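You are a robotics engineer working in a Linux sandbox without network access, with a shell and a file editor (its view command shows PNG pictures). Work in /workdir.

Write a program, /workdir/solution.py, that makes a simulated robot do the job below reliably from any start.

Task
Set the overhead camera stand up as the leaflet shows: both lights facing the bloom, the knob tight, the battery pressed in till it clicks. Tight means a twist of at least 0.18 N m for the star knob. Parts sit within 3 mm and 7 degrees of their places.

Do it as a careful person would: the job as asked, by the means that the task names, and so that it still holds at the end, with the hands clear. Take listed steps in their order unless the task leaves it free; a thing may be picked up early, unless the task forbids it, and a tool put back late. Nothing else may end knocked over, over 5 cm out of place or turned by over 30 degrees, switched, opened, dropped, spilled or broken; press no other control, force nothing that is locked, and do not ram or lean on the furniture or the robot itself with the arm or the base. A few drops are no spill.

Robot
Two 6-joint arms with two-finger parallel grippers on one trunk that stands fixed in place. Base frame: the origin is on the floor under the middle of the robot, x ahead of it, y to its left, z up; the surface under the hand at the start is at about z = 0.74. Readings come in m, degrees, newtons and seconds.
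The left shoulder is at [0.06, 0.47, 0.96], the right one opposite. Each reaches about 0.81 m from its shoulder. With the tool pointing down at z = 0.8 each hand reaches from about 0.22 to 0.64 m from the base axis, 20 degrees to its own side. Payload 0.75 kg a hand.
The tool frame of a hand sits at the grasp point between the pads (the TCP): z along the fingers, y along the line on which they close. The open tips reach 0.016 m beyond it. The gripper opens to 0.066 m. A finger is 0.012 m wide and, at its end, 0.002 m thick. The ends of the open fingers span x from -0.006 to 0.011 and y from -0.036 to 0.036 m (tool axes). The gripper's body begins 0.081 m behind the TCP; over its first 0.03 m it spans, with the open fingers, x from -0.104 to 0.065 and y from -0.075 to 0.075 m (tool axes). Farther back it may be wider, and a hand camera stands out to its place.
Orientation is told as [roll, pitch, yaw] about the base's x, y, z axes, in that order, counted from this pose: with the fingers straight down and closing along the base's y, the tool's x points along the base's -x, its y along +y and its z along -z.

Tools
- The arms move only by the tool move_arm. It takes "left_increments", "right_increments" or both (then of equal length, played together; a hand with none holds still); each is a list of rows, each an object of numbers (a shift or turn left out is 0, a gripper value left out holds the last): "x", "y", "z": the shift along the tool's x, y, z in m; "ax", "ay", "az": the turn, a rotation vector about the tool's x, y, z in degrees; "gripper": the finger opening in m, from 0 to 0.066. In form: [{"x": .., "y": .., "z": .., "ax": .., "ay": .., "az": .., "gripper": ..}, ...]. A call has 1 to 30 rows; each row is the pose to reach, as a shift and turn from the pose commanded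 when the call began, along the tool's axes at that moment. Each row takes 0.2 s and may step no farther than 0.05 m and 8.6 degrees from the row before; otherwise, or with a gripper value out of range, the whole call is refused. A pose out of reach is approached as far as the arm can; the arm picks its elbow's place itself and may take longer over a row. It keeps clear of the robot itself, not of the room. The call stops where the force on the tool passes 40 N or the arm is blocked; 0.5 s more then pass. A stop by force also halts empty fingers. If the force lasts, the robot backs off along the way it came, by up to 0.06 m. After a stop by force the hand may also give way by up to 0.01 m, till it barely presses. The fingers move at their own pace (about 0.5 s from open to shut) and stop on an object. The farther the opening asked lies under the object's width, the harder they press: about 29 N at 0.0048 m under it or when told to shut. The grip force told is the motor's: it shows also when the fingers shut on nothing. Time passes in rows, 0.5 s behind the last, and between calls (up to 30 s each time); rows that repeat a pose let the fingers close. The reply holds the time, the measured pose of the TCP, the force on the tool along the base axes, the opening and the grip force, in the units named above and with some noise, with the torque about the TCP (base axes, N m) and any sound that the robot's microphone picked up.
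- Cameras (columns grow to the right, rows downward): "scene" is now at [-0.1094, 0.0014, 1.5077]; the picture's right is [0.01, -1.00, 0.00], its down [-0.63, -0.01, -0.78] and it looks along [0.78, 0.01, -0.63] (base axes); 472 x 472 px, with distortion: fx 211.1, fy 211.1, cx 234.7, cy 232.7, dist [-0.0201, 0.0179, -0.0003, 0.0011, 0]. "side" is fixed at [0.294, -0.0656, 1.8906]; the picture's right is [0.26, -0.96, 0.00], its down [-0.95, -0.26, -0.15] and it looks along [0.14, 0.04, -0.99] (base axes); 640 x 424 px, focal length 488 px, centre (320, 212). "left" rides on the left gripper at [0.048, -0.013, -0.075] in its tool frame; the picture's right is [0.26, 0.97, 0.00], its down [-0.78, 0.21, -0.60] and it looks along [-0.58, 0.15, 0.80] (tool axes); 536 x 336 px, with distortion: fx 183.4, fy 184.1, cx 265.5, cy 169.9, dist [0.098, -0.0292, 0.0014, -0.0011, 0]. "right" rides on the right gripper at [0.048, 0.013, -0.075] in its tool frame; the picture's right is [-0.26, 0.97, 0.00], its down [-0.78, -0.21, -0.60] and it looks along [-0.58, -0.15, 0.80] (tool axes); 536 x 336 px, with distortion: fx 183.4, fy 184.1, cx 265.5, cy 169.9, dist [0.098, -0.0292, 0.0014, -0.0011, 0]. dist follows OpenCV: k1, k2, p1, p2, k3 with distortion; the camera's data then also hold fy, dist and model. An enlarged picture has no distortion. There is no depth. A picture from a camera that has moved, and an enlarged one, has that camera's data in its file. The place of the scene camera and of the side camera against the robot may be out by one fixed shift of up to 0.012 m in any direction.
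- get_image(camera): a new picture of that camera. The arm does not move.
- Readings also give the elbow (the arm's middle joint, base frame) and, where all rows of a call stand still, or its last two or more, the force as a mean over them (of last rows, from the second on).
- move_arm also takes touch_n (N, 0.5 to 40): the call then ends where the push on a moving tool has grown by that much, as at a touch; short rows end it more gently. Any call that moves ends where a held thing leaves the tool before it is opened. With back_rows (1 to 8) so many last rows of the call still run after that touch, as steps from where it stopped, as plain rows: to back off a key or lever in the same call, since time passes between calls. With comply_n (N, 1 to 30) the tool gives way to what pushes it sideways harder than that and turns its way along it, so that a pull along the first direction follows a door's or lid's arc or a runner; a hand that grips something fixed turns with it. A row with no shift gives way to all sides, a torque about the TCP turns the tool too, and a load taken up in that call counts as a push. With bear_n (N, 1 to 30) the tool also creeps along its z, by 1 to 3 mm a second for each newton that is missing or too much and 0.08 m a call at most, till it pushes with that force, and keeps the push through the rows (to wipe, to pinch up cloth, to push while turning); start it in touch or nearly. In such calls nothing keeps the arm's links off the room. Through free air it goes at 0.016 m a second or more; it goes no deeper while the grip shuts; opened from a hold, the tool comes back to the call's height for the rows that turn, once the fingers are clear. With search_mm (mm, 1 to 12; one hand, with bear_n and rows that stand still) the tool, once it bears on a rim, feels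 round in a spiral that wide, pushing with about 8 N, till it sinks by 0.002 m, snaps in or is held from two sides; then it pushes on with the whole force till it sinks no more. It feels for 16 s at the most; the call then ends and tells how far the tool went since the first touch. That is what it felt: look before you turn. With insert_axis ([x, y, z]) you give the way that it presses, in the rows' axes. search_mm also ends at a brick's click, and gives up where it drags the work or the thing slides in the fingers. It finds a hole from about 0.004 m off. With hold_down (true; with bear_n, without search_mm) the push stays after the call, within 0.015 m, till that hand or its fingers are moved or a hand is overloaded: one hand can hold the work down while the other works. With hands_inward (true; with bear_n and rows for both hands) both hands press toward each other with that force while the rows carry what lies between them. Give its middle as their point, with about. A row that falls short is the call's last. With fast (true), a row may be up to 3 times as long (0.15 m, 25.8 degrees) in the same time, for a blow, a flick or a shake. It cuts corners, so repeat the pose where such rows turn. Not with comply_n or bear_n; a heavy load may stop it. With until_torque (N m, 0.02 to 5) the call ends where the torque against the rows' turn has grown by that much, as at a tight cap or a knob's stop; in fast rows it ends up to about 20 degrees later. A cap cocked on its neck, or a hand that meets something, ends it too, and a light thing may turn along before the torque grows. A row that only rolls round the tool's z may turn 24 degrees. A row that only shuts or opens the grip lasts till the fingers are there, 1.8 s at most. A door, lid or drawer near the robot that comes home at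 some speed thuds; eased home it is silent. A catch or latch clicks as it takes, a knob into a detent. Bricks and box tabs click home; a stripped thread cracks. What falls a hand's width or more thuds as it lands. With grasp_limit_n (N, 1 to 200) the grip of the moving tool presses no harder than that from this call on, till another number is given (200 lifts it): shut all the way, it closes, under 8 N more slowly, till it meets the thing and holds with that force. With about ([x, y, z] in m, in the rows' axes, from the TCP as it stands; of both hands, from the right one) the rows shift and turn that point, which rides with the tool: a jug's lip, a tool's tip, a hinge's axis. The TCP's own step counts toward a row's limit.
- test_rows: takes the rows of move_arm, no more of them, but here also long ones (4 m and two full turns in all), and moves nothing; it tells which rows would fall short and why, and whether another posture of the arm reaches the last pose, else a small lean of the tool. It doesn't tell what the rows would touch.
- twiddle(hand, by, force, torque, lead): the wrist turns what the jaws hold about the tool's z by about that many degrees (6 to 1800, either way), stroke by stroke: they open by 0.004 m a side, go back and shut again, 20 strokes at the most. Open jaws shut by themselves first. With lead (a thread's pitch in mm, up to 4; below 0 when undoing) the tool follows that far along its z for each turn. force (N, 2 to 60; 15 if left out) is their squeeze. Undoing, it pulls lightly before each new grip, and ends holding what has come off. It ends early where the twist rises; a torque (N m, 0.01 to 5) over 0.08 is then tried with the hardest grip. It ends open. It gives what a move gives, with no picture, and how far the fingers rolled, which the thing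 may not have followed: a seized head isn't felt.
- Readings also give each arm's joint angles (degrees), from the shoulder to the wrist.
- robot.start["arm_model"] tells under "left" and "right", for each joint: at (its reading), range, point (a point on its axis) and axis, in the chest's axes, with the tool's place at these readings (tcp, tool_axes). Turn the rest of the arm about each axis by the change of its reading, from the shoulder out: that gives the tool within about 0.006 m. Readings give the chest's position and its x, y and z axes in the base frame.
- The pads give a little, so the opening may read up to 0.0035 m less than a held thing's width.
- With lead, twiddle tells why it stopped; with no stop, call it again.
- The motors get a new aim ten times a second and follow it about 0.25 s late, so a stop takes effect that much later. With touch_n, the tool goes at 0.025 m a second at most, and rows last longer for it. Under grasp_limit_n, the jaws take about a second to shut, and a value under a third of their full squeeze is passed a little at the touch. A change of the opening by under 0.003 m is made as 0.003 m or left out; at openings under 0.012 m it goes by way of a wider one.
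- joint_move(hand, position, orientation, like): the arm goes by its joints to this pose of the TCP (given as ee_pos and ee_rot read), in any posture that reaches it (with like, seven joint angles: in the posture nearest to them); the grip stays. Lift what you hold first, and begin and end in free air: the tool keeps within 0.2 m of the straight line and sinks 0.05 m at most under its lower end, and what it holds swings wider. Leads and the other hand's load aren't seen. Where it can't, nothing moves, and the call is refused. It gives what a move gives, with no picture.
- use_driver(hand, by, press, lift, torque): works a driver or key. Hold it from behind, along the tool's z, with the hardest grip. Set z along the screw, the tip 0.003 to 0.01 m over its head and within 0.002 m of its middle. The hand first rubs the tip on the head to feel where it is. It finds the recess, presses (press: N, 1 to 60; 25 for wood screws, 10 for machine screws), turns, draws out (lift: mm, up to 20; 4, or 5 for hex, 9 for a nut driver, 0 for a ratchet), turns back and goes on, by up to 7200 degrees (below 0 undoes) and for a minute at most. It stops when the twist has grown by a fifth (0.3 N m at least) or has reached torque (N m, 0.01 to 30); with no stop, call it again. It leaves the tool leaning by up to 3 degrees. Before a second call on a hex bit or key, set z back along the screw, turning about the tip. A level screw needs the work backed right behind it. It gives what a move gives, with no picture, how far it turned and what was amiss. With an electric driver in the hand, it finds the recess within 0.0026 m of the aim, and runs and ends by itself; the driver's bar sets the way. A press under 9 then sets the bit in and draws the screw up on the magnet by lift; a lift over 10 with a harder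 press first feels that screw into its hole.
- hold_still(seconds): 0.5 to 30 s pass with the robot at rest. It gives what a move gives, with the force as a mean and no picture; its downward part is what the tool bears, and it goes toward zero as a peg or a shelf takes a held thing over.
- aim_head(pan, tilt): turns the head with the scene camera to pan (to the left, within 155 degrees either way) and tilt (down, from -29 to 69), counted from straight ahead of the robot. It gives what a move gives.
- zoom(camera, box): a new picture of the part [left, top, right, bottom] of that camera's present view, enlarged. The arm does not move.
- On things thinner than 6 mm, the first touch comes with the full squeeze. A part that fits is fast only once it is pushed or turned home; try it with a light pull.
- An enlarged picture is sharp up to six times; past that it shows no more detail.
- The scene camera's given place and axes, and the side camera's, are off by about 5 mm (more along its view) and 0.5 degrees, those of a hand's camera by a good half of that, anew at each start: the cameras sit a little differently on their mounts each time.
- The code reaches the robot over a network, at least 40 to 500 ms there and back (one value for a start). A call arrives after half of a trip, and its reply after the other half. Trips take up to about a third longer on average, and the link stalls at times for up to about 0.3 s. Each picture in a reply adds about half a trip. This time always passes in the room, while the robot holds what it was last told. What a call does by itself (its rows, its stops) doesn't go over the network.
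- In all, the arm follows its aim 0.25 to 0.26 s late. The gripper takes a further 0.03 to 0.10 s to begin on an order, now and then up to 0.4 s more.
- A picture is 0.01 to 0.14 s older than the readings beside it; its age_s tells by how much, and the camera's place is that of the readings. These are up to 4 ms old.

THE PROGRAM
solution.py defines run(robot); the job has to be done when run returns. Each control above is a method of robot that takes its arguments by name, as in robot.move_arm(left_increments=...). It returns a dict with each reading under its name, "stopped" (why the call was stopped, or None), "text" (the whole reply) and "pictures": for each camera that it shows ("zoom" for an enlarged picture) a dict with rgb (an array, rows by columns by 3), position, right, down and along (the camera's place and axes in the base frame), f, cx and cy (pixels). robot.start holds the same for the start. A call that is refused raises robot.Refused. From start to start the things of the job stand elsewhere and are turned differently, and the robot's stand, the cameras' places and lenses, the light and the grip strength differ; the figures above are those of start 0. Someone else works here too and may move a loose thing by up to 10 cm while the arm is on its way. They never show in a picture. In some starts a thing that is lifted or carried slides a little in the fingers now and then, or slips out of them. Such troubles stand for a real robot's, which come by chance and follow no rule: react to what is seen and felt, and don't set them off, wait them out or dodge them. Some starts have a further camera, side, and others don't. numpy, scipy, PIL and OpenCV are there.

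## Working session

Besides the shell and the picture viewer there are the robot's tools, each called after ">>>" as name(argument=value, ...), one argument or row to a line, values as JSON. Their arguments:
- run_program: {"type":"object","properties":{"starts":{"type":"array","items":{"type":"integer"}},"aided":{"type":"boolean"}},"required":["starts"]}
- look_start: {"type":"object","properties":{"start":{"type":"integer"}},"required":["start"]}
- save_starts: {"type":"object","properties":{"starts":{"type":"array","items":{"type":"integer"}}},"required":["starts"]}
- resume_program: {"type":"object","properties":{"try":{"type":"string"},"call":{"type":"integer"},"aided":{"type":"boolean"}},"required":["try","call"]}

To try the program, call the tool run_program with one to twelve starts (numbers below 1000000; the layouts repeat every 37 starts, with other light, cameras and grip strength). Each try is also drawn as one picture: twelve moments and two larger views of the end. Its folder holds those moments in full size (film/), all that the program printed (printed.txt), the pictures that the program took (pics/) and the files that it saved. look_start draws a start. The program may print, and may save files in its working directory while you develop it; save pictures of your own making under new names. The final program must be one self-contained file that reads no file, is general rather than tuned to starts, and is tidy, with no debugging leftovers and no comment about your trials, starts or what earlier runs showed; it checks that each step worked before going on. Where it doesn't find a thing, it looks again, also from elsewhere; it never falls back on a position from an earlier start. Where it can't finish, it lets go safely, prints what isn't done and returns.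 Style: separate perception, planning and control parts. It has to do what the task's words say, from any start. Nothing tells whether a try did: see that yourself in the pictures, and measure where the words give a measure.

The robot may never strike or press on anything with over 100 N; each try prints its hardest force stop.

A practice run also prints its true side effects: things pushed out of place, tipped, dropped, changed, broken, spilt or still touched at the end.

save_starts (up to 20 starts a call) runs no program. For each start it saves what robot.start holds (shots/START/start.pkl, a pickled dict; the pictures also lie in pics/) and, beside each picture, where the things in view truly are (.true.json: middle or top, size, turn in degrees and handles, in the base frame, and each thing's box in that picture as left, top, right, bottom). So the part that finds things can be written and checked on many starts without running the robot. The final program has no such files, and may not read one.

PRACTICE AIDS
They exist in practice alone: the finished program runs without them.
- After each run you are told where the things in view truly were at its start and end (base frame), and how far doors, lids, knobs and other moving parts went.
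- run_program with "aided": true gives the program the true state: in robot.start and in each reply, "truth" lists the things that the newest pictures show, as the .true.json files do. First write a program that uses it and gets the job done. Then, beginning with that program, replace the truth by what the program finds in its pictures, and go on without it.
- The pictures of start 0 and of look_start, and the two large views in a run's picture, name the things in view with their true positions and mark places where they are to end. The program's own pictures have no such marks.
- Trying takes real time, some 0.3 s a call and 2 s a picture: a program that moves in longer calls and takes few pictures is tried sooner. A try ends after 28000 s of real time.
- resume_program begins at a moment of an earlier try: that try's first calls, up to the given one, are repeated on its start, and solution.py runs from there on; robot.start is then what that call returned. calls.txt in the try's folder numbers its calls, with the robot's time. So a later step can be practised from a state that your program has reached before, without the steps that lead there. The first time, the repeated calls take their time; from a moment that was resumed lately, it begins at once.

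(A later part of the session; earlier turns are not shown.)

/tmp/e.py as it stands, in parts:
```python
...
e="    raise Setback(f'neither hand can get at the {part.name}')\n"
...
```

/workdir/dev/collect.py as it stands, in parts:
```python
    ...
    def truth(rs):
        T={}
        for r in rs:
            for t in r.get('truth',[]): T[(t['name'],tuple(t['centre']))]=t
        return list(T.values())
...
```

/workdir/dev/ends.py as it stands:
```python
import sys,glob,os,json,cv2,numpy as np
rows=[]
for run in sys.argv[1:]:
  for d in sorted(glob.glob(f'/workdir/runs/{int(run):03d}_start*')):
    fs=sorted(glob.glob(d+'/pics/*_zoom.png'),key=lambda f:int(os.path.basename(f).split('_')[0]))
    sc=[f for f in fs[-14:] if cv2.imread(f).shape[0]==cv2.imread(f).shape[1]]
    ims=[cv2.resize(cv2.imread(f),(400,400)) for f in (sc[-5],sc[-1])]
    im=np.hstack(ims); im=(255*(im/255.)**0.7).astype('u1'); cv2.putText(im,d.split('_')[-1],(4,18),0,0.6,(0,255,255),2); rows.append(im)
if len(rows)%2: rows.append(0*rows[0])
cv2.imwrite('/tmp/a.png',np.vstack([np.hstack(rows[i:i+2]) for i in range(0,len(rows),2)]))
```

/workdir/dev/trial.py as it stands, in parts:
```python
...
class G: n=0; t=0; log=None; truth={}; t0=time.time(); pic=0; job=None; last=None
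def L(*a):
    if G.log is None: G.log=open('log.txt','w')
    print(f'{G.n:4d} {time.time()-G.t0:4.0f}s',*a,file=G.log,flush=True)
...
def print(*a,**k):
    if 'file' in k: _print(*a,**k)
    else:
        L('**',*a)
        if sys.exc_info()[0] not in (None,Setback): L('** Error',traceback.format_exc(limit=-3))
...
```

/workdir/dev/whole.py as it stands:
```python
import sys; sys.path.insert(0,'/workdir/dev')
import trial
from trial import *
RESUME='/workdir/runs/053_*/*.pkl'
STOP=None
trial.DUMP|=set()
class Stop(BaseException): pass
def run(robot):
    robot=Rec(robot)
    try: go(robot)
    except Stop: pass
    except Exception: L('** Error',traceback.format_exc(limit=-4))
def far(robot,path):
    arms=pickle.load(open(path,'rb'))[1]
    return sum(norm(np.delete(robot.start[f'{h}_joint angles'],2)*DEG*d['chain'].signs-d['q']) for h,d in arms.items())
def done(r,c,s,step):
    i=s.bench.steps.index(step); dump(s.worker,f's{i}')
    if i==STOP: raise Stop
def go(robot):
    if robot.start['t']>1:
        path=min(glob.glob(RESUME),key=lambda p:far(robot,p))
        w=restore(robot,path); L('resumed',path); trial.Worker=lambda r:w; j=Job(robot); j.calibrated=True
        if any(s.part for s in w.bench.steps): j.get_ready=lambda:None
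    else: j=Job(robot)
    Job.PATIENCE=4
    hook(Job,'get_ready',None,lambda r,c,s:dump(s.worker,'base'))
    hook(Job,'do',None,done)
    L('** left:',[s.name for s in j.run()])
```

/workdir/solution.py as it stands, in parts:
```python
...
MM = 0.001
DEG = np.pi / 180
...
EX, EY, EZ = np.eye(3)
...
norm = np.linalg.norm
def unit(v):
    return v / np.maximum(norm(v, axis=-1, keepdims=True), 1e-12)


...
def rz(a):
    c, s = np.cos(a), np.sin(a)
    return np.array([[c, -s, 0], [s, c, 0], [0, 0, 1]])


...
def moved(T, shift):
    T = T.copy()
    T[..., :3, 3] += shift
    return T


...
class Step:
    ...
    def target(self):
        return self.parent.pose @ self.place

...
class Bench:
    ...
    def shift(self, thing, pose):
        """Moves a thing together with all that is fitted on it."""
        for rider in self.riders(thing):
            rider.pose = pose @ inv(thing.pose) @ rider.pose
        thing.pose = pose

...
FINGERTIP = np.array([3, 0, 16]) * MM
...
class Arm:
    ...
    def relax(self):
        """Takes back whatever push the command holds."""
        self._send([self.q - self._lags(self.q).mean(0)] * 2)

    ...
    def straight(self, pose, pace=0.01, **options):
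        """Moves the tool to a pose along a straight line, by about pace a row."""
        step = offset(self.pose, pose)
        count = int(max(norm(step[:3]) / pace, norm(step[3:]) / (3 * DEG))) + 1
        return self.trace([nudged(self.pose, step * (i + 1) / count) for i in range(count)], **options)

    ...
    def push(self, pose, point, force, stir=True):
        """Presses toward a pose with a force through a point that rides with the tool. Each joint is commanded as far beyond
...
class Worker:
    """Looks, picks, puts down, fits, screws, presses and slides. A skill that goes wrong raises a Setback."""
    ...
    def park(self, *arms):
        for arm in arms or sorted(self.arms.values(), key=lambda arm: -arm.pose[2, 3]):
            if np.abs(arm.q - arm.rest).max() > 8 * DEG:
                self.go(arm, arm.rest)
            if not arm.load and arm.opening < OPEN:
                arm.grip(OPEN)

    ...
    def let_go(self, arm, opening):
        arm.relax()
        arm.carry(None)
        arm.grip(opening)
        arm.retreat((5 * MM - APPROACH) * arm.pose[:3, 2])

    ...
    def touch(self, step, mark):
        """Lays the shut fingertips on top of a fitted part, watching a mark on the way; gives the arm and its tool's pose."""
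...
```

>>> run_program(
  starts=[348,349,350,351,352,353,354,355],
)

```text
start 348: the program ran to its end; ended at 1934 s after 953 calls; force stops 0; side effects: none; picture: runs/067_start348/film.png
truly, at the start (base frame, m): camera stand base middle [0.443, 0.092, 0.762], turned 155.0 degrees; turntable plinth middle [0.305, 0.315, 0.768], turned -90.0 degrees; sample bloom middle [0.305, 0.4, 0.769], turned -90.0 degrees; mini panel light middle [0.488, -0.143, 0.791], turned -84.0 degrees; mini panel light middle [0.466, -0.388, 0.748], turned 0.0 degrees; square column middle [0.485, 0.35, 0.845], turned -90.0 degrees; boom arm middle [0.402, 0.47, 0.772], turned -90.0 degrees; counterweight middle [0.38, 0.315, 0.768], turned -90.0 degrees; cube camera middle [0.317, -0.396, 0.763], turned -139.0 degrees; microphone middle [0.47, -0.347, 0.751], turned -64.0 degrees; star knob middle [0.535, 0.284, 0.771], turned -110.0 degrees; camera battery middle [0.348, -0.136, 0.765], turned -116.0 degrees; camera gear board middle [0.424, -0.21, 0.753], turned -84.0 degrees; stand parts board middle [0.405, 0.39, 0.764], turned -90.0 degrees
truly, at the end (base frame, m): camera stand base middle [0.35, 0.002, 0.762], turned -7.0 degrees; turntable plinth middle [0.345, -0.038, 0.76], turned 124.0 degrees; sample bloom middle [0.344, -0.037, 0.781], turned -13.0 degrees; mini panel light middle [0.439, -0.049, 0.799], turned 173.0 degrees; mini panel light middle [0.251, -0.027, 0.799], turned -7.0 degrees; square column middle [0.357, 0.066, 0.837], turned -97.0 degrees; boom arm middle [0.353, 0.039, 0.914], turned -8.0 degrees; counterweight middle [0.364, 0.121, 0.922], turned -120.0 degrees; cube camera middle [0.343, -0.039, 0.92],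 turned -7.0 degrees; microphone middle [0.349, 0.014, 0.931], turned 23.0 degrees; star knob middle [0.357, 0.066, 0.925], turned -58.0 degrees; camera battery middle [0.343, -0.039, 0.943], turned 173.0 degrees; stand parts board middle [0.405, 0.39, 0.764], turned -90.0 degrees
Setback: the right arm stopped in row 8 (right hand): the held thing left the tool; the commanded pose is now the measured one.
The stand is set up.

start 349: the program ran to its end; ended at 1548 s after 872 calls; force stops 0; side effects: none; picture: runs/067_start349/film.png
truly, at the start (base frame, m): camera stand base middle [0.55, 0.086, 0.762], turned -92.0 degrees; turntable plinth middle [0.348, 0.377, 0.768], turned -96.0 degrees; sample bloom middle [0.358, 0.462, 0.769], turned -96.0 degrees; mini panel light middle [0.551, -0.184, 0.791], turned -93.0 degrees; mini panel light middle [0.481, -0.403, 0.748], turned -93.0 degrees; square column middle [0.531, 0.392, 0.845], turned -96.0 degrees; boom arm middle [0.463, 0.52, 0.772], turned -96.0 degrees; counterweight middle [0.423, 0.369, 0.768], turned -96.0 degrees; cube camera middle [0.306, -0.228, 0.763], turned 6.0 degrees; microphone middle [0.383, -0.412, 0.75], turned 38.0 degrees; star knob middle [0.506, 0.33, 0.771], turned 32.0 degrees; camera battery middle [0.38, -0.304, 0.765], turned 12.0 degrees; camera gear board middle [0.478, -0.24, 0.753], turned -93.0 degrees; stand parts board middle [0.456, 0.441, 0.764], turned -96.0 degrees
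truly, at the end (base frame, m): camera stand base middle [0.378, 0.0, 0.762], turned -8.0 degrees; turntable plinth middle [0.373, -0.04, 0.76], turned -2.0 degrees; sample bloom middle [0.373, -0.04, 0.781], turned -28.0 degrees; mini panel light middle [0.468, -0.052, 0.799], turned 172.0 degrees; mini panel light middle [0.279, -0.027, 0.799], turned -8.0 degrees; square column middle [0.387, 0.063, 0.837], turned -98.0 degrees; boom arm middle [0.383, 0.036, 0.914], turned -8.0 degrees; counterweight middle [0.394, 0.119, 0.922], turned -131.0 degrees; cube camera middle [0.372, -0.042, 0.92], turned 172.0 degrees; microphone middle [0.38, 0.012, 0.931], turned 75.0 degrees; star knob middle [0.387, 0.063, 0.925], turned 61.0 degrees; camera battery middle [0.372, -0.042, 0.942], turned 172.0 degrees
Setback: the camera is not where it was.
The stand is set up.

start 350: the program ran to its end; ended at 1857 s after 1101 calls; force stops 0; side effects: none; picture: runs/067_start350/film.png
truly, at the start (base frame, m): camera stand base middle [0.567, -0.044, 0.762], turned -167.0 degrees; turntable plinth middle [0.408, 0.222, 0.768], turned -85.0 degrees; sample bloom middle [0.401, 0.307, 0.769], turned -85.0 degrees; mini panel light middle [0.613, -0.248, 0.791], turned -87.0 degrees; mini panel light middle [0.376, -0.425, 0.748], turned 85.0 degrees; square column middle [0.585, 0.272, 0.845], turned -85.0 degrees; boom arm middle [0.426, 0.453, 0.767], turned 141.0 degrees; counterweight middle [0.525, 0.199, 0.768], turned 84.0 degrees; cube camera middle [0.481, -0.509, 0.763], turned -11.0 degrees; microphone middle [0.614, -0.496, 0.75], turned -61.0 degrees; star knob middle [0.498, 0.327, 0.771], turned -47.0 degrees; camera battery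 middle [0.52, -0.259, 0.765], turned 99.0 degrees; camera gear board middle [0.546, -0.312, 0.753], turned -87.0 degrees; stand parts board middle [0.501, 0.305, 0.764], turned -85.0 degrees
truly, at the end (base frame, m): camera stand base middle [0.391, 0.003, 0.761], turned -5.0 degrees; turntable plinth middle [0.388, -0.036, 0.759], turned -78.0 degrees; sample bloom middle [0.387, -0.036, 0.78], turned -61.0 degrees; mini panel light middle [0.482, -0.044, 0.799], turned 176.0 degrees; mini panel light middle [0.293, -0.029, 0.797], turned -5.0 degrees; square column middle [0.395, 0.068, 0.836], turned -95.0 degrees; boom arm middle [0.391, 0.04, 0.913], turned -6.0 degrees; counterweight middle [0.4, 0.123, 0.921], turned 74.0 degrees; cube camera middle [0.383, -0.037, 0.919], turned -7.0 degrees; microphone middle [0.388, 0.015, 0.93], turned 57.0 degrees; star knob middle [0.394, 0.067, 0.924], turned 4.0 degrees; camera battery middle [0.382, -0.037, 0.942], turned 173.0 degrees
The stand is set up.

start 351: the program ran to its end; ended at 1790 s after 954 calls; force stops 0; side effects: none; picture: runs/067_start351/film.png
truly, at the start (base frame, m): camera stand base middle [0.442, 0.006, 0.762], turned -102.0 degrees; turntable plinth middle [0.303, 0.228, 0.768], turned -88.0 degrees; sample bloom middle [0.3, 0.313, 0.769], turned -88.0 degrees; mini panel light middle [0.484, -0.452, 0.748], turned -151.0 degrees; mini panel light middle [0.217, -0.208, 0.787], turned -134.0 degrees; square column middle [0.482, 0.269, 0.845], turned -88.0 degrees; boom arm middle [0.395, 0.386, 0.772], turned -88.0 degrees; counterweight middle [0.378, 0.231, 0.768], turned -88.0 degrees; cube camera middle [0.37, -0.278, 0.767], turned -80.0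 degrees; microphone middle [0.381, -0.403, 0.777], turned -80.0 degrees; star knob middle [0.403, 0.29, 0.771], turned -72.0 degrees; camera battery middle [0.333, -0.5, 0.747], turned -85.0 degrees; camera gear board middle [0.443, -0.321, 0.753], turned -80.0 degrees; stand parts board middle [0.4, 0.306, 0.764], turned -88.0 degrees
truly, at the end (base frame, m): camera stand base middle [0.355, -0.012, 0.762], turned -18.0 degrees; turntable plinth middle [0.343, -0.05, 0.76], turned 160.0 degrees; sample bloom middle [0.342, -0.05, 0.781], turned 5.0 degrees; mini panel light middle [0.433, -0.08, 0.799], turned 162.0 degrees; mini panel light middle [0.252, -0.021, 0.799], turned -18.0 degrees; square column middle [0.375, 0.049, 0.837], turned -18.0 degrees; boom arm middle [0.366, 0.023, 0.914], turned -19.0 degrees; counterweight middle [0.393, 0.102, 0.922], turned -98.0 degrees; cube camera middle [0.342, -0.05, 0.92], turned -19.0 degrees; microphone middle [0.359, -0.001, 0.931], turned -144.0 degrees; star knob middle [0.375, 0.049, 0.925], turned 50.0 degrees; camera battery middle [0.342, -0.05, 0.943], turned 160.0 degrees
The stand is set up.

start 352: the program ran to its end; ended at 1792 s after 941 calls; force stops 0; side effects: none; picture: runs/067_start352/film.png
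truly, at the start (base frame, m): camera stand base middle [0.471, 0.102, 0.762], turned 18.0 degrees; turntable plinth middle [0.355, 0.315, 0.768], turned -90.0 degrees; sample bloom middle [0.355, 0.4, 0.769], turned -90.0 degrees; mini panel light middle [0.548, -0.147, 0.791], turned -89.0 degrees; mini panel light middle [0.48, -0.4, 0.748], turned -48.0 degrees; square column middle [0.535, 0.35, 0.845], turned -90.0 degrees; boom arm middle [0.452, 0.47, 0.772], turned -90.0 degrees; counterweight middle [0.478, 0.535, 0.75], turned -81.0 degrees; cube camera middle [0.306, -0.164, 0.763], turned 84.0 degrees; microphone middle [0.365, -0.42, 0.75], turned -165.0 degrees; star knob middle [0.413, 0.537, 0.753], turned 57.0 degrees; camera battery middle [0.388, -0.231, 0.765], turned 45.0 degrees; camera gear board middle [0.479, -0.208, 0.753], turned -89.0 degrees; stand parts board middle [0.455, 0.39, 0.764], turned -90.0 degrees
truly, at the end (base frame, m): camera stand base middle [0.37, -0.012, 0.762], turned -3.0 degrees; turntable plinth middle [0.368, -0.051, 0.76], turned -33.0 degrees; sample bloom middle [0.368, -0.051, 0.781], turned -19.0 degrees; mini panel light middle [0.463, -0.057, 0.799], turned 177.0 degrees; mini panel light middle [0.273, -0.047, 0.799], turned -3.0 degrees; square column middle [0.373, 0.052, 0.837], turned -3.0 degrees; boom arm middle [0.371, 0.024, 0.914], turned -5.0 degrees; counterweight middle [0.379, 0.107, 0.923], turned 155.0 degrees; cube camera middle [0.363, -0.054, 0.92], turned 174.0 degrees; microphone middle [0.369, -0.001, 0.93], turned 60.0 degrees; star knob middle [0.373, 0.051, 0.925], turned -8.0 degrees; camera battery middle [0.363, -0.054, 0.942], turned 175.0 degrees
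Setback: the left arm stopped in row 8 (left hand): the held thing left the tool; the commanded pose is now the measured one.
Setback: the right arm stopped in row 7 (right hand): the held thing left the tool; the commanded pose is now the measured one.
The stand is set up.

start 353: the program ran to its end; ended at 1837 s after 903 calls; force stops 0; side effects: none; picture: runs/067_start353/film.png
truly, at the start (base frame, m): camera stand base middle [0.54, -0.001, 0.762], turned 34.0 degrees; turntable plinth middle [0.402, 0.28, 0.768], turned -95.0 degrees; sample bloom middle [0.409, 0.365, 0.769], turned -95.0 degrees; mini panel light middle [0.479, -0.409, 0.766], turned 88.0 degrees; mini panel light middle [0.395, -0.232, 0.772], turned 136.0 degrees; square column middle [0.584, 0.301, 0.845], turned -95.0 degrees; boom arm middle [0.477, 0.478, 0.77], turned -120.0 degrees; counterweight middle [0.674, 0.315, 0.757], turned -89.0 degrees; cube camera middle [0.565, -0.427, 0.765], turned -22.0 degrees; microphone middle [0.356, -0.335, 0.75], turned -176.0 degrees; star knob middle [0.498, 0.244, 0.771], turned -40.0 degrees; camera battery middle [0.45, -0.304, 0.765], turned -111.0 degrees; camera gear board middle [0.521, -0.296, 0.753], turned -91.0 degrees; stand parts board middle [0.508, 0.347, 0.764], turned -95.0 degrees
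truly, at the end (base frame, m): camera stand base middle [0.391, 0.001, 0.761], turned -1.0 degrees; turntable plinth middle [0.39, -0.04, 0.759], turned -76.0 degrees; sample bloom middle [0.39, -0.04, 0.78], turned -106.0 degrees; mini panel light middle [0.294, -0.037, 0.797], turned -2.0 degrees; mini panel light middle [0.485, -0.041, 0.799], turned 178.0 degrees; square column middle [0.391, 0.065, 0.836], turned -92.0 degrees; boom arm middle [0.389, 0.037, 0.913], turned -3.0 degrees; counterweight middle [0.394, 0.121, 0.921], turned 22.0 degrees; cube camera middle [0.384, -0.04, 0.919], turned -3.0 degrees; microphone middle [0.387, 0.012, 0.93], turned 62.0 degrees; star knob middle [0.39, 0.065, 0.924], turned 8.0 degrees; camera battery middle [0.383, -0.04, 0.942], turned 177.0 degrees
Setback: the right arm finds no free way.
The stand is set up.

start 354: the program ran to its end; ended at 1929 s after 873 calls; force stops 0; side effects: none; picture: runs/067_start354/film.png
truly, at the start (base frame, m): camera stand base middle [0.566, -0.016, 0.762], turned -64.0 degrees; turntable plinth middle [0.411, 0.22, 0.768], turned -83.0 degrees; sample bloom middle [0.402, 0.305, 0.769], turned -83.0 degrees; mini panel light middle [0.451, -0.317, 0.766], turned 95.0 degrees; mini panel light middle [0.55, -0.524, 0.748], turned 49.0 degrees; square column middle [0.586, 0.276, 0.845], turned -83.0 degrees; boom arm middle [0.49, 0.386, 0.772], turned -83.0 degrees; counterweight middle [0.587, 0.216, 0.768], turned 92.0 degrees; cube camera middle [0.367, -0.268, 0.765], turned -2.0 degrees; microphone middle [0.353, -0.334, 0.75], turned -161.0 degrees; star knob middle [0.462, 0.441, 0.753], turned -160.0 degrees; camera battery middle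 [0.466, -0.379, 0.765], turned 2.0 degrees; camera gear board middle [0.515, -0.331, 0.753], turned -88.0 degrees; stand parts board middle [0.502, 0.306, 0.764], turned -83.0 degrees
truly, at the end (base frame, m): camera stand base middle [0.383, -0.015, 0.761], turned 1.0 degrees; turntable plinth middle [0.383, -0.056, 0.759], turned -152.0 degrees; sample bloom middle [0.383, -0.055, 0.78], turned -176.0 degrees; mini panel light middle [0.478, -0.054, 0.799], turned -179.0 degrees; mini panel light middle [0.288, -0.056, 0.797], turned 1.0 degrees; square column middle [0.381, 0.049, 0.836], turned -89.0 degrees; boom arm middle [0.38, 0.021, 0.913], turned 0.0 degrees; counterweight middle [0.381, 0.105, 0.921], turned 64.0 degrees; cube camera middle [0.379, -0.057, 0.919], turned -1.0 degrees; microphone middle [0.38, -0.004, 0.929], turned 167.0 degrees; star knob middle [0.38, 0.048, 0.924], turned -49.0 degrees; camera battery middle [0.379, -0.057, 0.942], turned 179.0 degrees
Setback: the base is not where it was.
The stand is set up.

start 355: the program ran to its end; ended at 1724 s after 865 calls; force stops 0; side effects: none; picture: runs/067_start355/film.png
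truly, at the start (base frame, m): camera stand base middle [0.505, -0.02, 0.762], turned 3.0 degrees; turntable plinth middle [0.349, 0.22, 0.768], turned -96.0 degrees; sample bloom middle [0.358, 0.304, 0.769], turned -96.0 degrees; mini panel light middle [0.525, -0.29, 0.791], turned -90.0 degrees; mini panel light middle [0.523, -0.493, 0.748], turned -156.0 degrees; square column middle [0.532, 0.234, 0.845], turned -96.0 degrees; boom arm middle [0.439, 0.404, 0.772], turned 60.0 degrees; counterweight middle [0.599, 0.169, 0.759], turned -48.0 degrees; cube camera middle [0.424, -0.514, 0.763], turned -100.0 degrees; microphone middle [0.336, -0.49, 0.75], turned -102.0 degrees; star knob middle [0.418, 0.299, 0.771], turned 101.0 degrees; camera battery middle [0.279, -0.295, 0.747], turned 19.0 degrees; stand parts board middle [0.457, 0.283, 0.764], turned -96.0 degrees; camera gear board middle [0.455, -0.35, 0.753], turned -90.0 degrees
truly, at the end (base frame, m): camera stand base middle [0.365, -0.016, 0.762], turned -8.0 degrees; turntable plinth middle [0.36, -0.056, 0.76], turned -163.0 degrees; sample bloom middle [0.36, -0.056, 0.781], turned 145.0 degrees; mini panel light middle [0.454, -0.068, 0.799], turned 172.0 degrees; mini panel light middle [0.265, -0.043, 0.799], turned -8.0 degrees; square column middle [0.373, 0.048, 0.837], turned -8.0 degrees; boom arm middle [0.369, 0.02, 0.914], turned -8.0 degrees; counterweight middle [0.381, 0.103, 0.923], turned -119.0 degrees; cube camera middle [0.359, -0.056, 0.92], turned -8.0 degrees; microphone middle [0.365, -0.004, 0.93], turned 89.0 degrees; star knob middle [0.373, 0.047, 0.925], turned -175.0 degrees; camera battery middle [0.359, -0.056, 0.942], turned -9.0 degrees
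The stand is set up.
```

```bash
cd /workdir && cat > /tmp/fin/u.py <<'E'
import numpy as np
D={
340:"391 29 762 -32;369 -5 760 -125;369 -5 781 -46;451 -55 799 148;290 44 799 -31;425 83 837 57;410 60 914 -33;456 131 922 -150;368 -6 920 -33;396 39 931 169;425 83 925 -24;368 -6 943 147",
341:"357 -14 762 -11;349 -54 760 -135;349 -54 781 -132;441 -72 799 169;256 -34 799 -11;369 49 837 -102;363 22 914 -12;381 105 922 -39;347 -53 921 168;357 -2 931 102;369 49 925 178;347 -53 943 169",
342:"364 30 762 -25;347 -6 760 -28;347 -6 781 -20;434 -47 799 155;262 34 799 -25;392 88 837 -115;380 64 914 -26;416 139 922 -56;345 -6 920 -26;369 41 931 -54;392 88 925 102;345 -6 943 155",
343:"368 -5 762 -8;362 -45 760 -28;362 -45 781 -9;456 -58 799 172;268 -32 799 -8;377 58 837 -8;372 30 914 -9;385 113 923 -56;360 -46 919 172;368 5 930 70;376 57 925 121;360 -47 942 172",
344:"353 -16 762 -7;348 -55 760 18;348 -55 781 -10;443 -67 799 173;254 -45 799 -6;361 48 837 -97;357 20 914 -8;368 103 923 -104;346 -57 920 -8;353 -5 931 -162;361 47 925 -57;346 -58 942 173",
345:"381 -10 762 -10;374 -49 760 -166;374 -49 781 8;468 -66 799 170;280 -34 799 -9;391 53 837 -10;386 26 914 -10;401 108 922 58;373 -51 920 -10;383 2 931 70;391 53 925 179;373 -51 943 170",
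346:"378 -10 761 -2;377 -51 759 -157;376 -51 780 161;471 -54 799 178;281 -47 797 -3;380 55 836 -93;377 27 913 -3;381 111 921 108;374 -51 919 -3;375 2 930 64;378 54 924 -172;374 -51 942 177",
347:"391 -4 761 -4;388 -44 759 -55;388 -44 780 157;483 -51 799 176;293 -37 797 -5;395 60 836 -5;393 33 913 -5;400 115 921 -27;386 -45 919 175;390 8 930 43;395 60 924 71;386 -45 942 175",
348:"350 2 762 -7;345 -38 760 124;344 -37 781 -13;439 -49 799 173;251 -27 799 -7;357 66 837 -97;353 39 914 -8;364 121 922 -120;343 -39 920 -7;349 14 931 23;357 66 925 -58;343 -39 943 173",
349:"378 0 762 -8;373 -40 760 -2;373 -40 781 -28;468 -52 799 172;279 -27 799 -8;387 63 837 -98;383 36 914 -8;394 119 922 -131;372 -42 920 172;380 12 931 75;387 63 925 61;372 -42 942 172",
350:"391 3 761 -5;388 -36 759 -78;387 -36 780 -61;482 -44 799 176;293 -29 797 -5;395 68 836 -95;391 40 913 -6;400 123 921 74;383 -37 919 -7;388 15 930 57;394 67 924 4;382 -37 942 173",
351:"355 -12 762 -18;343 -50 760 160;342 -50 781 5;433 -80 799 162;252 -21 799 -18;375 49 837 -18;366 23 914 -19;393 102 922 -98;342 -50 920 -19;359 -1 931 -144;375 49 925 50;342 -50 943 160",
352:"370 -12 762 -3;368 -51 760 -33;368 -51 781 -19;463 -57 799 177;273 -47 799 -3;373 52 837 -3;371 24 914 -5;379 107 923 155;363 -54 920 174;369 -1 930 60;373 51 925 -8;363 -54 942 175",
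353:"391 1 761 -1;390 -40 759 -76;390 -40 780 -106;485 -41 799 178;294 -37 797 -2;391 65 836 -92;389 37 913 -3;394 121 921 22;384 -40 919 -3;387 12 930 62;390 65 924 8;383 -40 942 177",
354:"383 -15 761 1;383 -56 759 -152;383 -55 780 -176;478 -54 799 -179;288 -56 797 1;381 49 836 -89;380 21 913 0;381 105 921 64;379 -57 919 -1;380 -4 929 167;380 48 924 -49;379 -57 942 179",
355:"365 -16 762 -8;360 -56 760 -163;360 -56 781 145;454 -68 799 172;265 -43 799 -8;373 48 837 -8;369 20 914 -8;381 103 923 -119;359 -56 920 -8;365 -4 930 89;373 47 925 -175;359 -56 942 -9"}
N='base plinth bloom lightF lightN column boom weight camera mic knob battery'.split()
P=dict(plinth='base',bloom='plinth',lightF='base',lightN='base',column='base',boom='column',weight='boom',camera='boom',mic='boom',knob='column',battery='camera')
NOM=dict(base=(0,0,0),plinth=(0,-40,-2),bloom=(0,-40,19),lightF=(95,-40,37),lightN=(-95,-40,37),column=(0,65,75),boom=(0,37.5,152),weight=(0,121,160),camera=(0,-40,159),mic=(0,13,169),knob=(0,65,163),battery=(0,-40,182))
def rot(a): a=np.radians(a); return np.array([[np.cos(a),np.sin(a),0],[-np.sin(a),np.cos(a),0],[0,0,1]])
for s,t in D.items():
    v=dict(zip(N,[np.array(x.split(),float) for x in t.split(';')])); R={};B={};Y={}
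    for n,p in P.items():
        ref=v['boom'][3] if p in('boom','camera') else v['base'][3]
        R[n]=np.linalg.norm(rot(ref)@(v[n][:3]-v[p][:3])-np.subtract(NOM[n],NOM[p]))
        B[n]=np.linalg.norm(rot(v['base'][3])@(v[n][:3]-v['base'][:3])-NOM[n])
        if n in('lightF','lightN','column','boom','camera','battery'): Y[n]=abs((v[n][3]-v['base'][3]+45)%90-45)
    face=[(v[n][3]-v['base'][3]-a+180)%360-180 for n,a in(('lightF',180),('lightN',0))]
    f=lambda d:'%s %.1f'%max(d.items(),key=lambda e:e[1])
    print(s,'| on its carrier:',f(R),'| from base:',f(B),'| yaw:',f(Y),'| lights',face,'| battery',v['battery'][2]-v['camera'][2],'| base z',v['base'][2])
E
python3 /tmp/fin/u.py; md5sum solution.py runs/066_start340/solution.py runs/067_start355/solution.py; sed -i 's/for f in (sc\[-5\],sc\[-1\])\]/for f in (sc[-5],)]/; s/if len(rows)%2: rows.append(0\*rows\[0\])/while len(rows)%4: rows.append(0*rows[0])/; s/rows\[i:i+2\]) for i in range(0,len(rows),2)/rows[i:i+4]) for i in range(0,len(rows),4)/; s/fs\[-14:\]/fs[-30:]/' dev/ends.py; python3 dev/ends.py 66 67
```

```text
340 | on its carrier: lightN 1.6 | from base: camera 2.3 | yaw: lightN 1.0 | lights [np.float64(0.0), np.float64(1.0)] | battery 23.0 | base z 762.0
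341 | on its carrier: lightF 1.7 | from base: mic 2.6 | yaw: column 1.0 | lights [np.float64(0.0), np.float64(0.0)] | battery 22.0 | base z 762.0
342 | on its carrier: camera 1.5 | from base: camera 2.3 | yaw: boom 1.0 | lights [np.float64(0.0), np.float64(0.0)] | battery 23.0 | base z 762.0
343 | on its carrier: camera 2.1 | from base: battery 4.0 | yaw: boom 1.0 | lights [np.float64(0.0), np.float64(0.0)] | battery 23.0 | base z 762.0
344 | on its carrier: battery 1.4 | from base: battery 3.7 | yaw: lightN 1.0 | lights [np.float64(0.0), np.float64(1.0)] | battery 22.0 | base z 762.0
345 | on its carrier: column 1.6 | from base: camera 2.2 | yaw: lightN 1.0 | lights [np.float64(0.0), np.float64(1.0)] | battery 23.0 | base z 762.0
346 | on its carrier: knob 2.2 | from base: mic 3.6 | yaw: lightN 1.0 | lights [np.float64(0.0), np.float64(-1.0)] | battery 23.0 | base z 761.0
347 | on its carrier: camera 1.3 | from base: camera 2.7 | yaw: lightN 1.0 | lights [np.float64(0.0), np.float64(-1.0)] | battery 23.0 | base z 761.0
348 | on its carrier: camera 1.8 | from base: mic 2.7 | yaw: boom 1.0 | lights [np.float64(0.0), np.float64(0.0)] | battery 23.0 | base z 762.0
349 | on its carrier: lightF 1.7 | from base: battery 3.1 | yaw: lightF 0.0 | lights [np.float64(0.0), np.float64(0.0)] | battery 22.0 | base z 762.0
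350 | on its carrier: boom 1.7 | from base: battery 5.6 | yaw: camera 2.0 | lights [np.float64(1.0), np.float64(0.0)] | battery 23.0 | base z 761.0
351 | on its carrier: camera 1.6 | from base: mic 1.4 | yaw: battery 2.0 | lights [np.float64(0.0), np.float64(0.0)] | battery 23.0 | base z 762.0
352 | on its carrier: camera 1.8 | from base: battery 5.7 | yaw: camera 3.0 | lights [np.float64(0.0), np.float64(0.0)] | battery 22.0 | base z 762.0
353 | on its carrier: lightN 1.7 | from base: battery 7.4 | yaw: boom 2.0 | lights [np.float64(-1.0), np.float64(-1.0)] | battery 23.0 | base z 761.0
354 | on its carrier: boom 1.6 | from base: camera 5.2 | yaw: camera 2.0 | lights [np.float64(0.0), np.float64(0.0)] | battery 23.0 | base z 761.0
355 | on its carrier: camera 1.5 | from base: mic 2.2 | yaw: battery 1.0 | lights [np.float64(0.0), np.float64(0.0)] | battery 22.0 | base z 762.0
cc626dac2312b81d9f2b471f8e170c6d  solution.py
cc626dac2312b81d9f2b471f8e170c6d  runs/066_start340/solution.py
cc626dac2312b81d9f2b471f8e170c6d  runs/067_start355/solution.py
```

View /tmp/a.png

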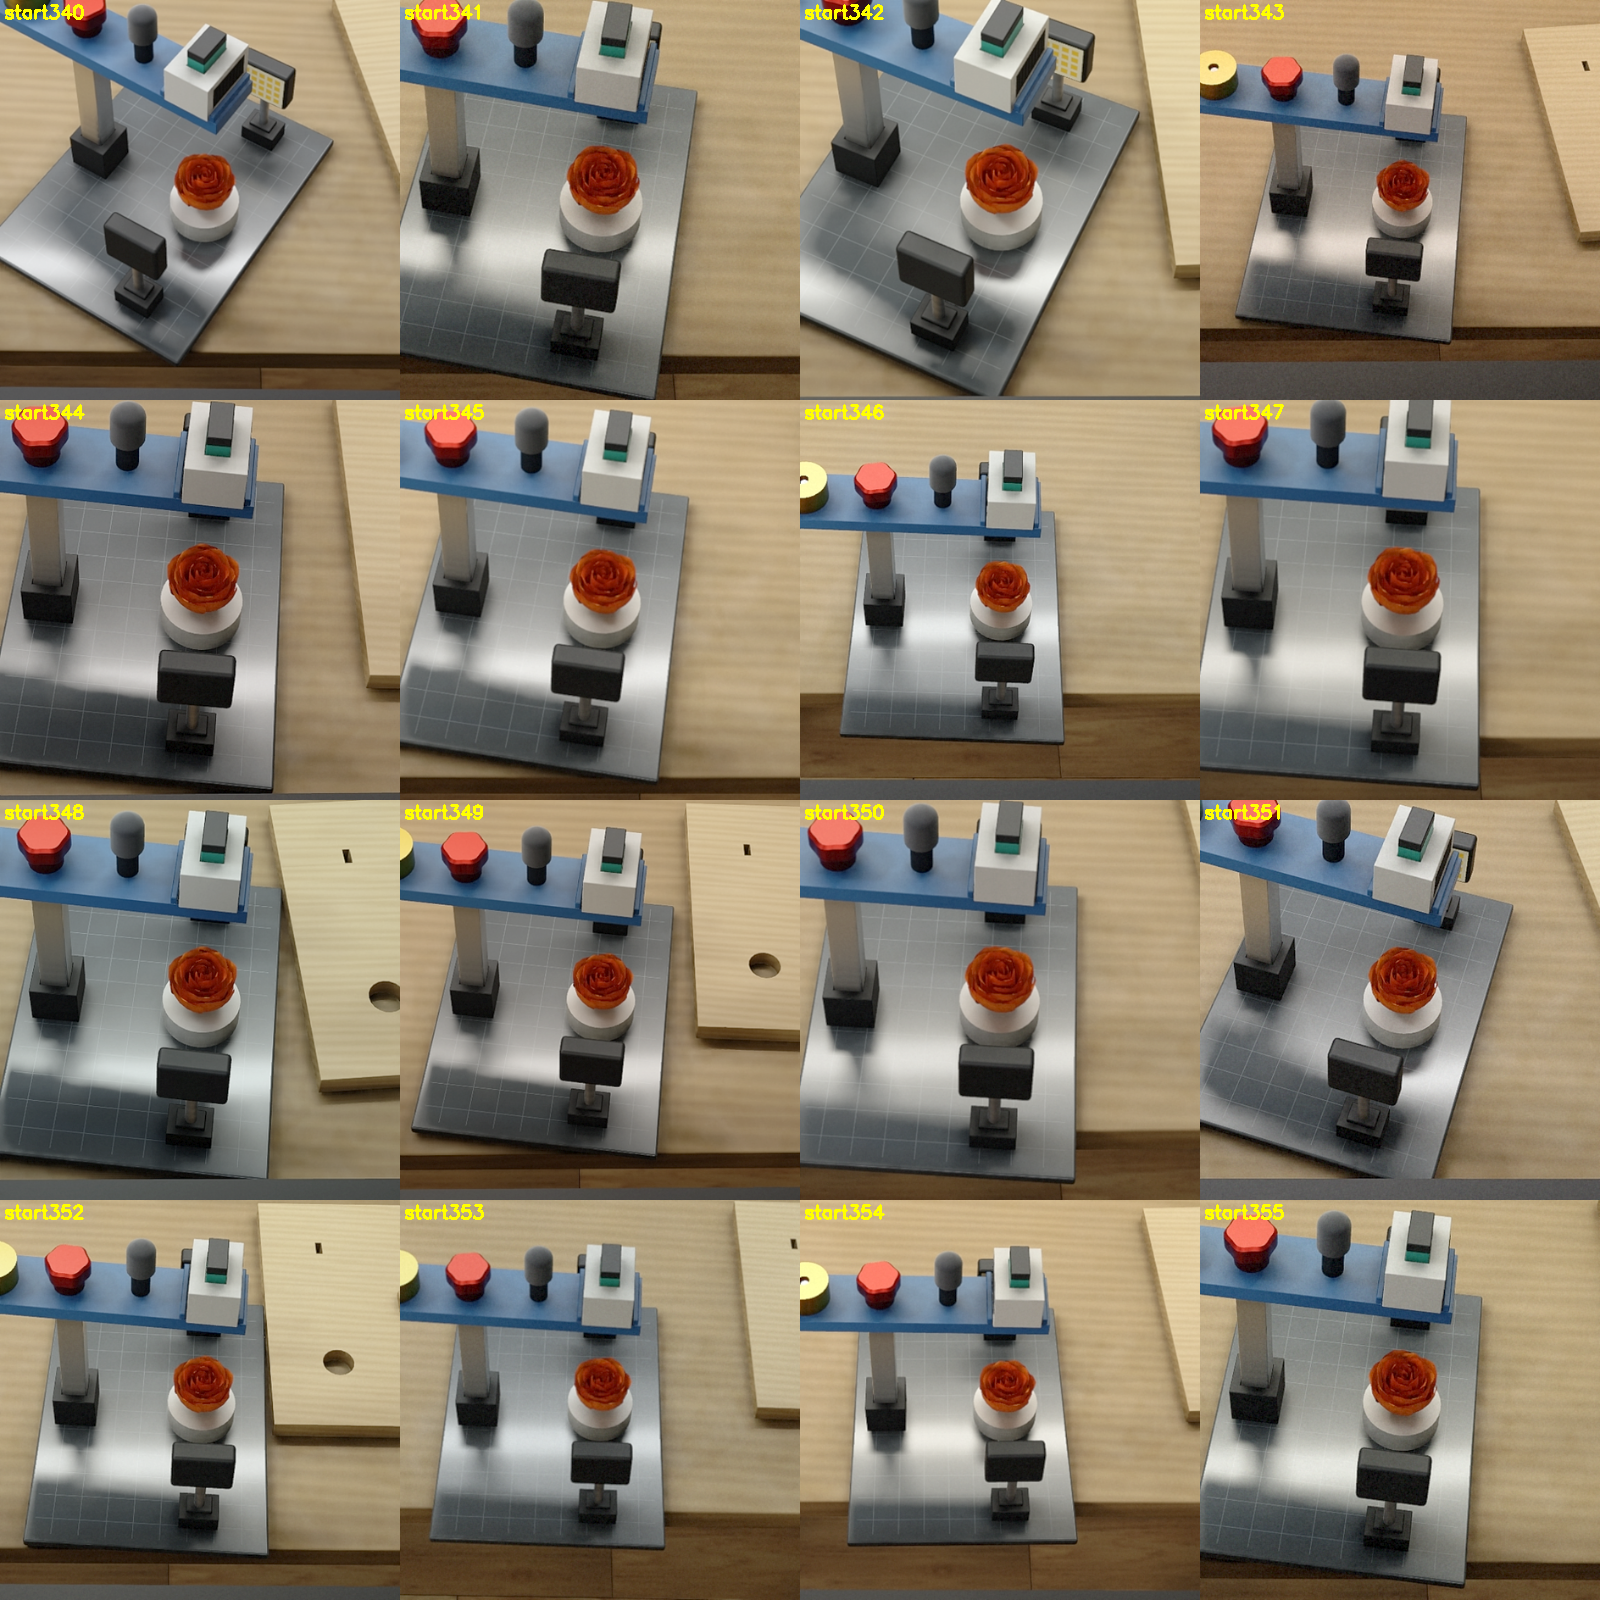

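```bash
cd /workdir && cat > dev/lean2.py <<'E'
exec(open('/workdir/dev/whole.py').read())
def lean(w,tag):
    w.eyes.robot.get_image(camera='scene')
    T={n:np.array(v[0][0]['centre'])*1e3 for n,v in G.truth.items()}
    l=sorted([np.array(t['centre'])*1e3 for t,_ in G.truth['light']],key=lambda p:p[0])
    b=G.truth['base'][0][0]; R=rz(b['yaw']*DEG)
    if len(l)==2: G.ex=unit(l[1]-l[0])
    if hasattr(G,'ex'): ex=G.ex; ey=unit(np.cross(EZ,ex)); R=np.c_[ex,ey,np.cross(ex,ey)]
    f=lambda n,nom:(T[n]-T['base'])@R-nom
    L('** lean',tag,'knob',f('knob',(0,65,163)),'cw',f('counterweight',(0,121,160)),'cam',f('camera',(0,-40,159)),'bat',f('battery',(0,-40,182)),'base',b['centre'],b['yaw'],b['tilt'])
def nudge(w,side):
    step=w.bench.step('counterweight'); step.part.pose=step.target
    arm,tool=w.touch(step,step.part)
    arm.push(moved(tool,-5*MM*EZ),FINGERTIP,-8*EZ-side*step.target[:3,0],stir=False)
    lean(w,f'  pressing {side}')
    arm.relax(); arm.straight(moved(arm.pose,5*MM*EZ),pace=0.3*MM,learn=False); w.let_go(arm,0); step.part.pose=step.target
    lean(w,f'after {side}')
def relean(w):
    step=w.bench.step('battery'); step.part.pose=step.target; keep=step.parent.pose
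    arm,tool=w.touch(step,step.parent); arm.push(tool,FINGERTIP,-12*EZ,stir=False); w.let_go(arm,0); w.bench.shift(step.parent,keep)
def rc(w):
    w.park(); lean(w,'start')
    for i,side in enumerate((2,0,4,1,3,2,0,4,1,3)):
        try:
            if i: relean(w)
            nudge(w,side)
        except Setback as e: L('** Setback',e)
    w.park(); raise Stop
Worker.right_column=rc
E
cp dev/lean2.py solution.py
```

```text
(no output)
```

>>> run_program(
  starts=[344,352,353,340],
  aided=true,
)

```text
start 344: the program ran to its end; ended at 2057 s after 1115 calls; force stops 0; side effects: none; picture: runs/068_start344/film.png
truly, at the start (base frame, m): camera stand base middle [0.461, 0.03, 0.762], turned -60.0 degrees; turntable plinth middle [0.305, 0.265, 0.768], turned -90.0 degrees; sample bloom middle [0.305, 0.35, 0.769], turned -90.0 degrees; mini panel light middle [0.494, -0.225, 0.791], turned -91.0 degrees; mini panel light middle [0.275, -0.101, 0.748], turned 164.0 degrees; square column middle [0.485, 0.3, 0.845], turned -90.0 degrees; boom arm middle [0.402, 0.42, 0.772], turned -90.0 degrees; counterweight middle [0.384, 0.489, 0.75], turned 15.0 degrees; cube camera middle [0.291, -0.427, 0.764], turned -118.0 degrees; microphone middle [0.531, -0.426, 0.77], turned -128.0 degrees; star knob middle [0.491, 0.236, 0.771], turned -94.0 degrees; camera battery middle [0.308, -0.228, 0.765], turned -108.0 degrees; camera gear board middle [0.423, -0.284, 0.753], turned -91.0 degrees; stand parts board middle [0.405, 0.34, 0.764], turned -90.0 degrees
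truly, at the end (base frame, m): camera stand base middle [0.354, -0.016, 0.762], turned -7.0 degrees; turntable plinth middle [0.349, -0.055, 0.76], turned 37.0 degrees; sample bloom middle [0.349, -0.055, 0.781], turned -5.0 degrees; mini panel light middle [0.444, -0.067, 0.799], turned 173.0 degrees; mini panel light middle [0.255, -0.044, 0.799], turned -7.0 degrees; square column middle [0.362, 0.048, 0.837], turned -97.0 degrees; boom arm middle [0.359, 0.021, 0.914], turned -7.0 degrees; counterweight middle [0.369, 0.103, 0.922], turned -94.0 degrees; cube camera middle [0.348, -0.056, 0.92], turned -7.0 degrees; microphone middle [0.356, -0.004, 0.931], turned 11.0 degrees; star knob middle [0.362, 0.048, 0.925], turned -55.0 degrees; camera battery middle [0.348, -0.056, 0.943], turned 172.0 degrees

start 352: the program ran to its end; ended at 2064 s after 1116 calls; force stops 0; side effects: none; picture: runs/068_start352/film.png
truly, at the start (base frame, m): camera stand base middle [0.471, 0.102, 0.762], turned 18.0 degrees; turntable plinth middle [0.355, 0.315, 0.768], turned -90.0 degrees; sample bloom middle [0.355, 0.4, 0.769], turned -90.0 degrees; mini panel light middle [0.548, -0.147, 0.791], turned -89.0 degrees; mini panel light middle [0.48, -0.4, 0.748], turned -48.0 degrees; square column middle [0.535, 0.35, 0.845], turned -90.0 degrees; boom arm middle [0.452, 0.47, 0.772], turned -90.0 degrees; counterweight middle [0.478, 0.535, 0.75], turned -81.0 degrees; cube camera middle [0.306, -0.164, 0.763], turned 84.0 degrees; microphone middle [0.365, -0.42, 0.75], turned -165.0 degrees; star knob middle [0.413, 0.537, 0.753], turned 57.0 degrees; camera battery middle [0.388, -0.231, 0.765], turned 45.0 degrees; camera gear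 board middle [0.479, -0.208, 0.753], turned -89.0 degrees; stand parts board middle [0.455, 0.39, 0.764], turned -90.0 degrees
truly, at the end (base frame, m): camera stand base middle [0.369, -0.013, 0.762], turned -3.0 degrees; turntable plinth middle [0.366, -0.053, 0.76], turned -38.0 degrees; sample bloom middle [0.366, -0.053, 0.781], turned -20.0 degrees; mini panel light middle [0.462, -0.058, 0.799], turned 178.0 degrees; mini panel light middle [0.272, -0.049, 0.799], turned -3.0 degrees; square column middle [0.372, 0.051, 0.837], turned -93.0 degrees; boom arm middle [0.37, 0.023, 0.914], turned -3.0 degrees; counterweight middle [0.375, 0.106, 0.922], turned 155.0 degrees; cube camera middle [0.367, -0.055, 0.92], turned 177.0 degrees; microphone middle [0.368, -0.002, 0.931], turned 162.0 degrees; star knob middle [0.372, 0.05, 0.925], turned 6.0 degrees; camera battery middle [0.367, -0.055, 0.943], turned 177.0 degrees

start 353: the program ran to its end; ended at 2565 s after 1280 calls; force stops 0; side effects: none; picture: runs/068_start353/film.png
truly, at the start (base frame, m): camera stand base middle [0.54, -0.001, 0.762], turned 34.0 degrees; turntable plinth middle [0.402, 0.28, 0.768], turned -95.0 degrees; sample bloom middle [0.409, 0.365, 0.769], turned -95.0 degrees; mini panel light middle [0.479, -0.409, 0.766], turned 88.0 degrees; mini panel light middle [0.395, -0.232, 0.772], turned 136.0 degrees; square column middle [0.584, 0.301, 0.845], turned -95.0 degrees; boom arm middle [0.477, 0.478, 0.77], turned -120.0 degrees; counterweight middle [0.674, 0.315, 0.757], turned -89.0 degrees; cube camera middle [0.565, -0.427, 0.765], turned -22.0 degrees; microphone middle [0.356, -0.335, 0.75], turned -176.0 degrees; star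 knob middle [0.498, 0.244, 0.771], turned -40.0 degrees; camera battery middle [0.45, -0.304, 0.765], turned -111.0 degrees; camera gear board middle [0.521, -0.296, 0.753], turned -91.0 degrees; stand parts board middle [0.508, 0.347, 0.764], turned -95.0 degrees
truly, at the end (base frame, m): camera stand base middle [0.393, 0.004, 0.762], turned -6.0 degrees; turntable plinth middle [0.389, -0.036, 0.76], turned -97.0 degrees; sample bloom middle [0.389, -0.036, 0.781], turned -66.0 degrees; mini panel light middle [0.294, -0.026, 0.799], turned -6.0 degrees; mini panel light middle [0.483, -0.046, 0.799], turned 173.0 degrees; square column middle [0.4, 0.068, 0.837], turned -6.0 degrees; boom arm middle [0.397, 0.04, 0.914], turned -6.0 degrees; counterweight middle [0.406, 0.122, 0.923], turned 18.0 degrees; cube camera middle [0.387, -0.038, 0.92], turned -7.0 degrees; microphone middle [0.394, 0.015, 0.93], turned 166.0 degrees; star knob middle [0.4, 0.067, 0.925], turned 4.0 degrees; camera battery middle [0.387, -0.038, 0.942], turned 173.0 degrees

start 340: the program ran to its end; ended at 2043 s after 1125 calls; force stops 0; side effects: none; picture: runs/068_start340/film.png
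truly, at the start (base frame, m): camera stand base middle [0.452, 0.024, 0.762], turned -83.0 degrees; turntable plinth middle [0.363, 0.284, 0.768], turned -85.0 degrees; sample bloom middle [0.356, 0.368, 0.769], turned -85.0 degrees; mini panel light middle [0.379, -0.451, 0.748], turned -5.0 degrees; mini panel light middle [0.503, -0.456, 0.748], turned -35.0 degrees; square column middle [0.54, 0.333, 0.845], turned -85.0 degrees; boom arm middle [0.425, 0.479, 0.772], turned -67.0 degrees; counterweight middle [0.618, 0.305, 0.759], turned -56.0 degrees; cube camera middle [0.437, -0.224, 0.767], turned -79.0 degrees; microphone middle [0.319, -0.373, 0.75], turned 2.0 degrees; star knob middle [0.59, 0.393, 0.771], turned -75.0 degrees; camera battery middle [0.496, -0.36, 0.765], turned 109.0 degrees; camera gear board middle [0.511, -0.266, 0.753], turned -79.0 degrees; blue linen napkin middle [0.627, -0.56, 0.76], its own corners [[0.614, -0.562, 0.741], [0.555, -0.616, 0.741], [0.644, -0.592, 0.787], [0.743, -0.537, 0.741]], 16% lying open; camera stand leaflet middle [0.81, -0.237, 0.873], turned -98.0 degrees; stand parts board middle [0.457, 0.367, 0.764], turned -85.0 degrees
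truly, at the end (base frame, m): camera stand base middle [0.391, 0.03, 0.762], turned -32.0 degrees; turntable plinth middle [0.37, -0.004, 0.76], turned -111.0 degrees; sample bloom middle [0.37, -0.004, 0.781], turned -55.0 degrees; mini panel light middle [0.289, 0.046, 0.799], turned -31.0 degrees; mini panel light middle [0.451, -0.054, 0.799], turned 148.0 degrees; square column middle [0.425, 0.085, 0.837], turned -121.0 degrees; boom arm middle [0.41, 0.061, 0.914], turned -31.0 degrees; counterweight middle [0.454, 0.132, 0.922], turned -177.0 degrees; cube camera middle [0.37, -0.004, 0.92], turned -31.0 degrees; microphone middle [0.397, 0.04, 0.931], turned 81.0 degrees; star knob middle [0.425, 0.084, 0.925], turned -22.0 degrees; camera battery middle [0.37, -0.004, 0.943], turned 148.0 degrees
```

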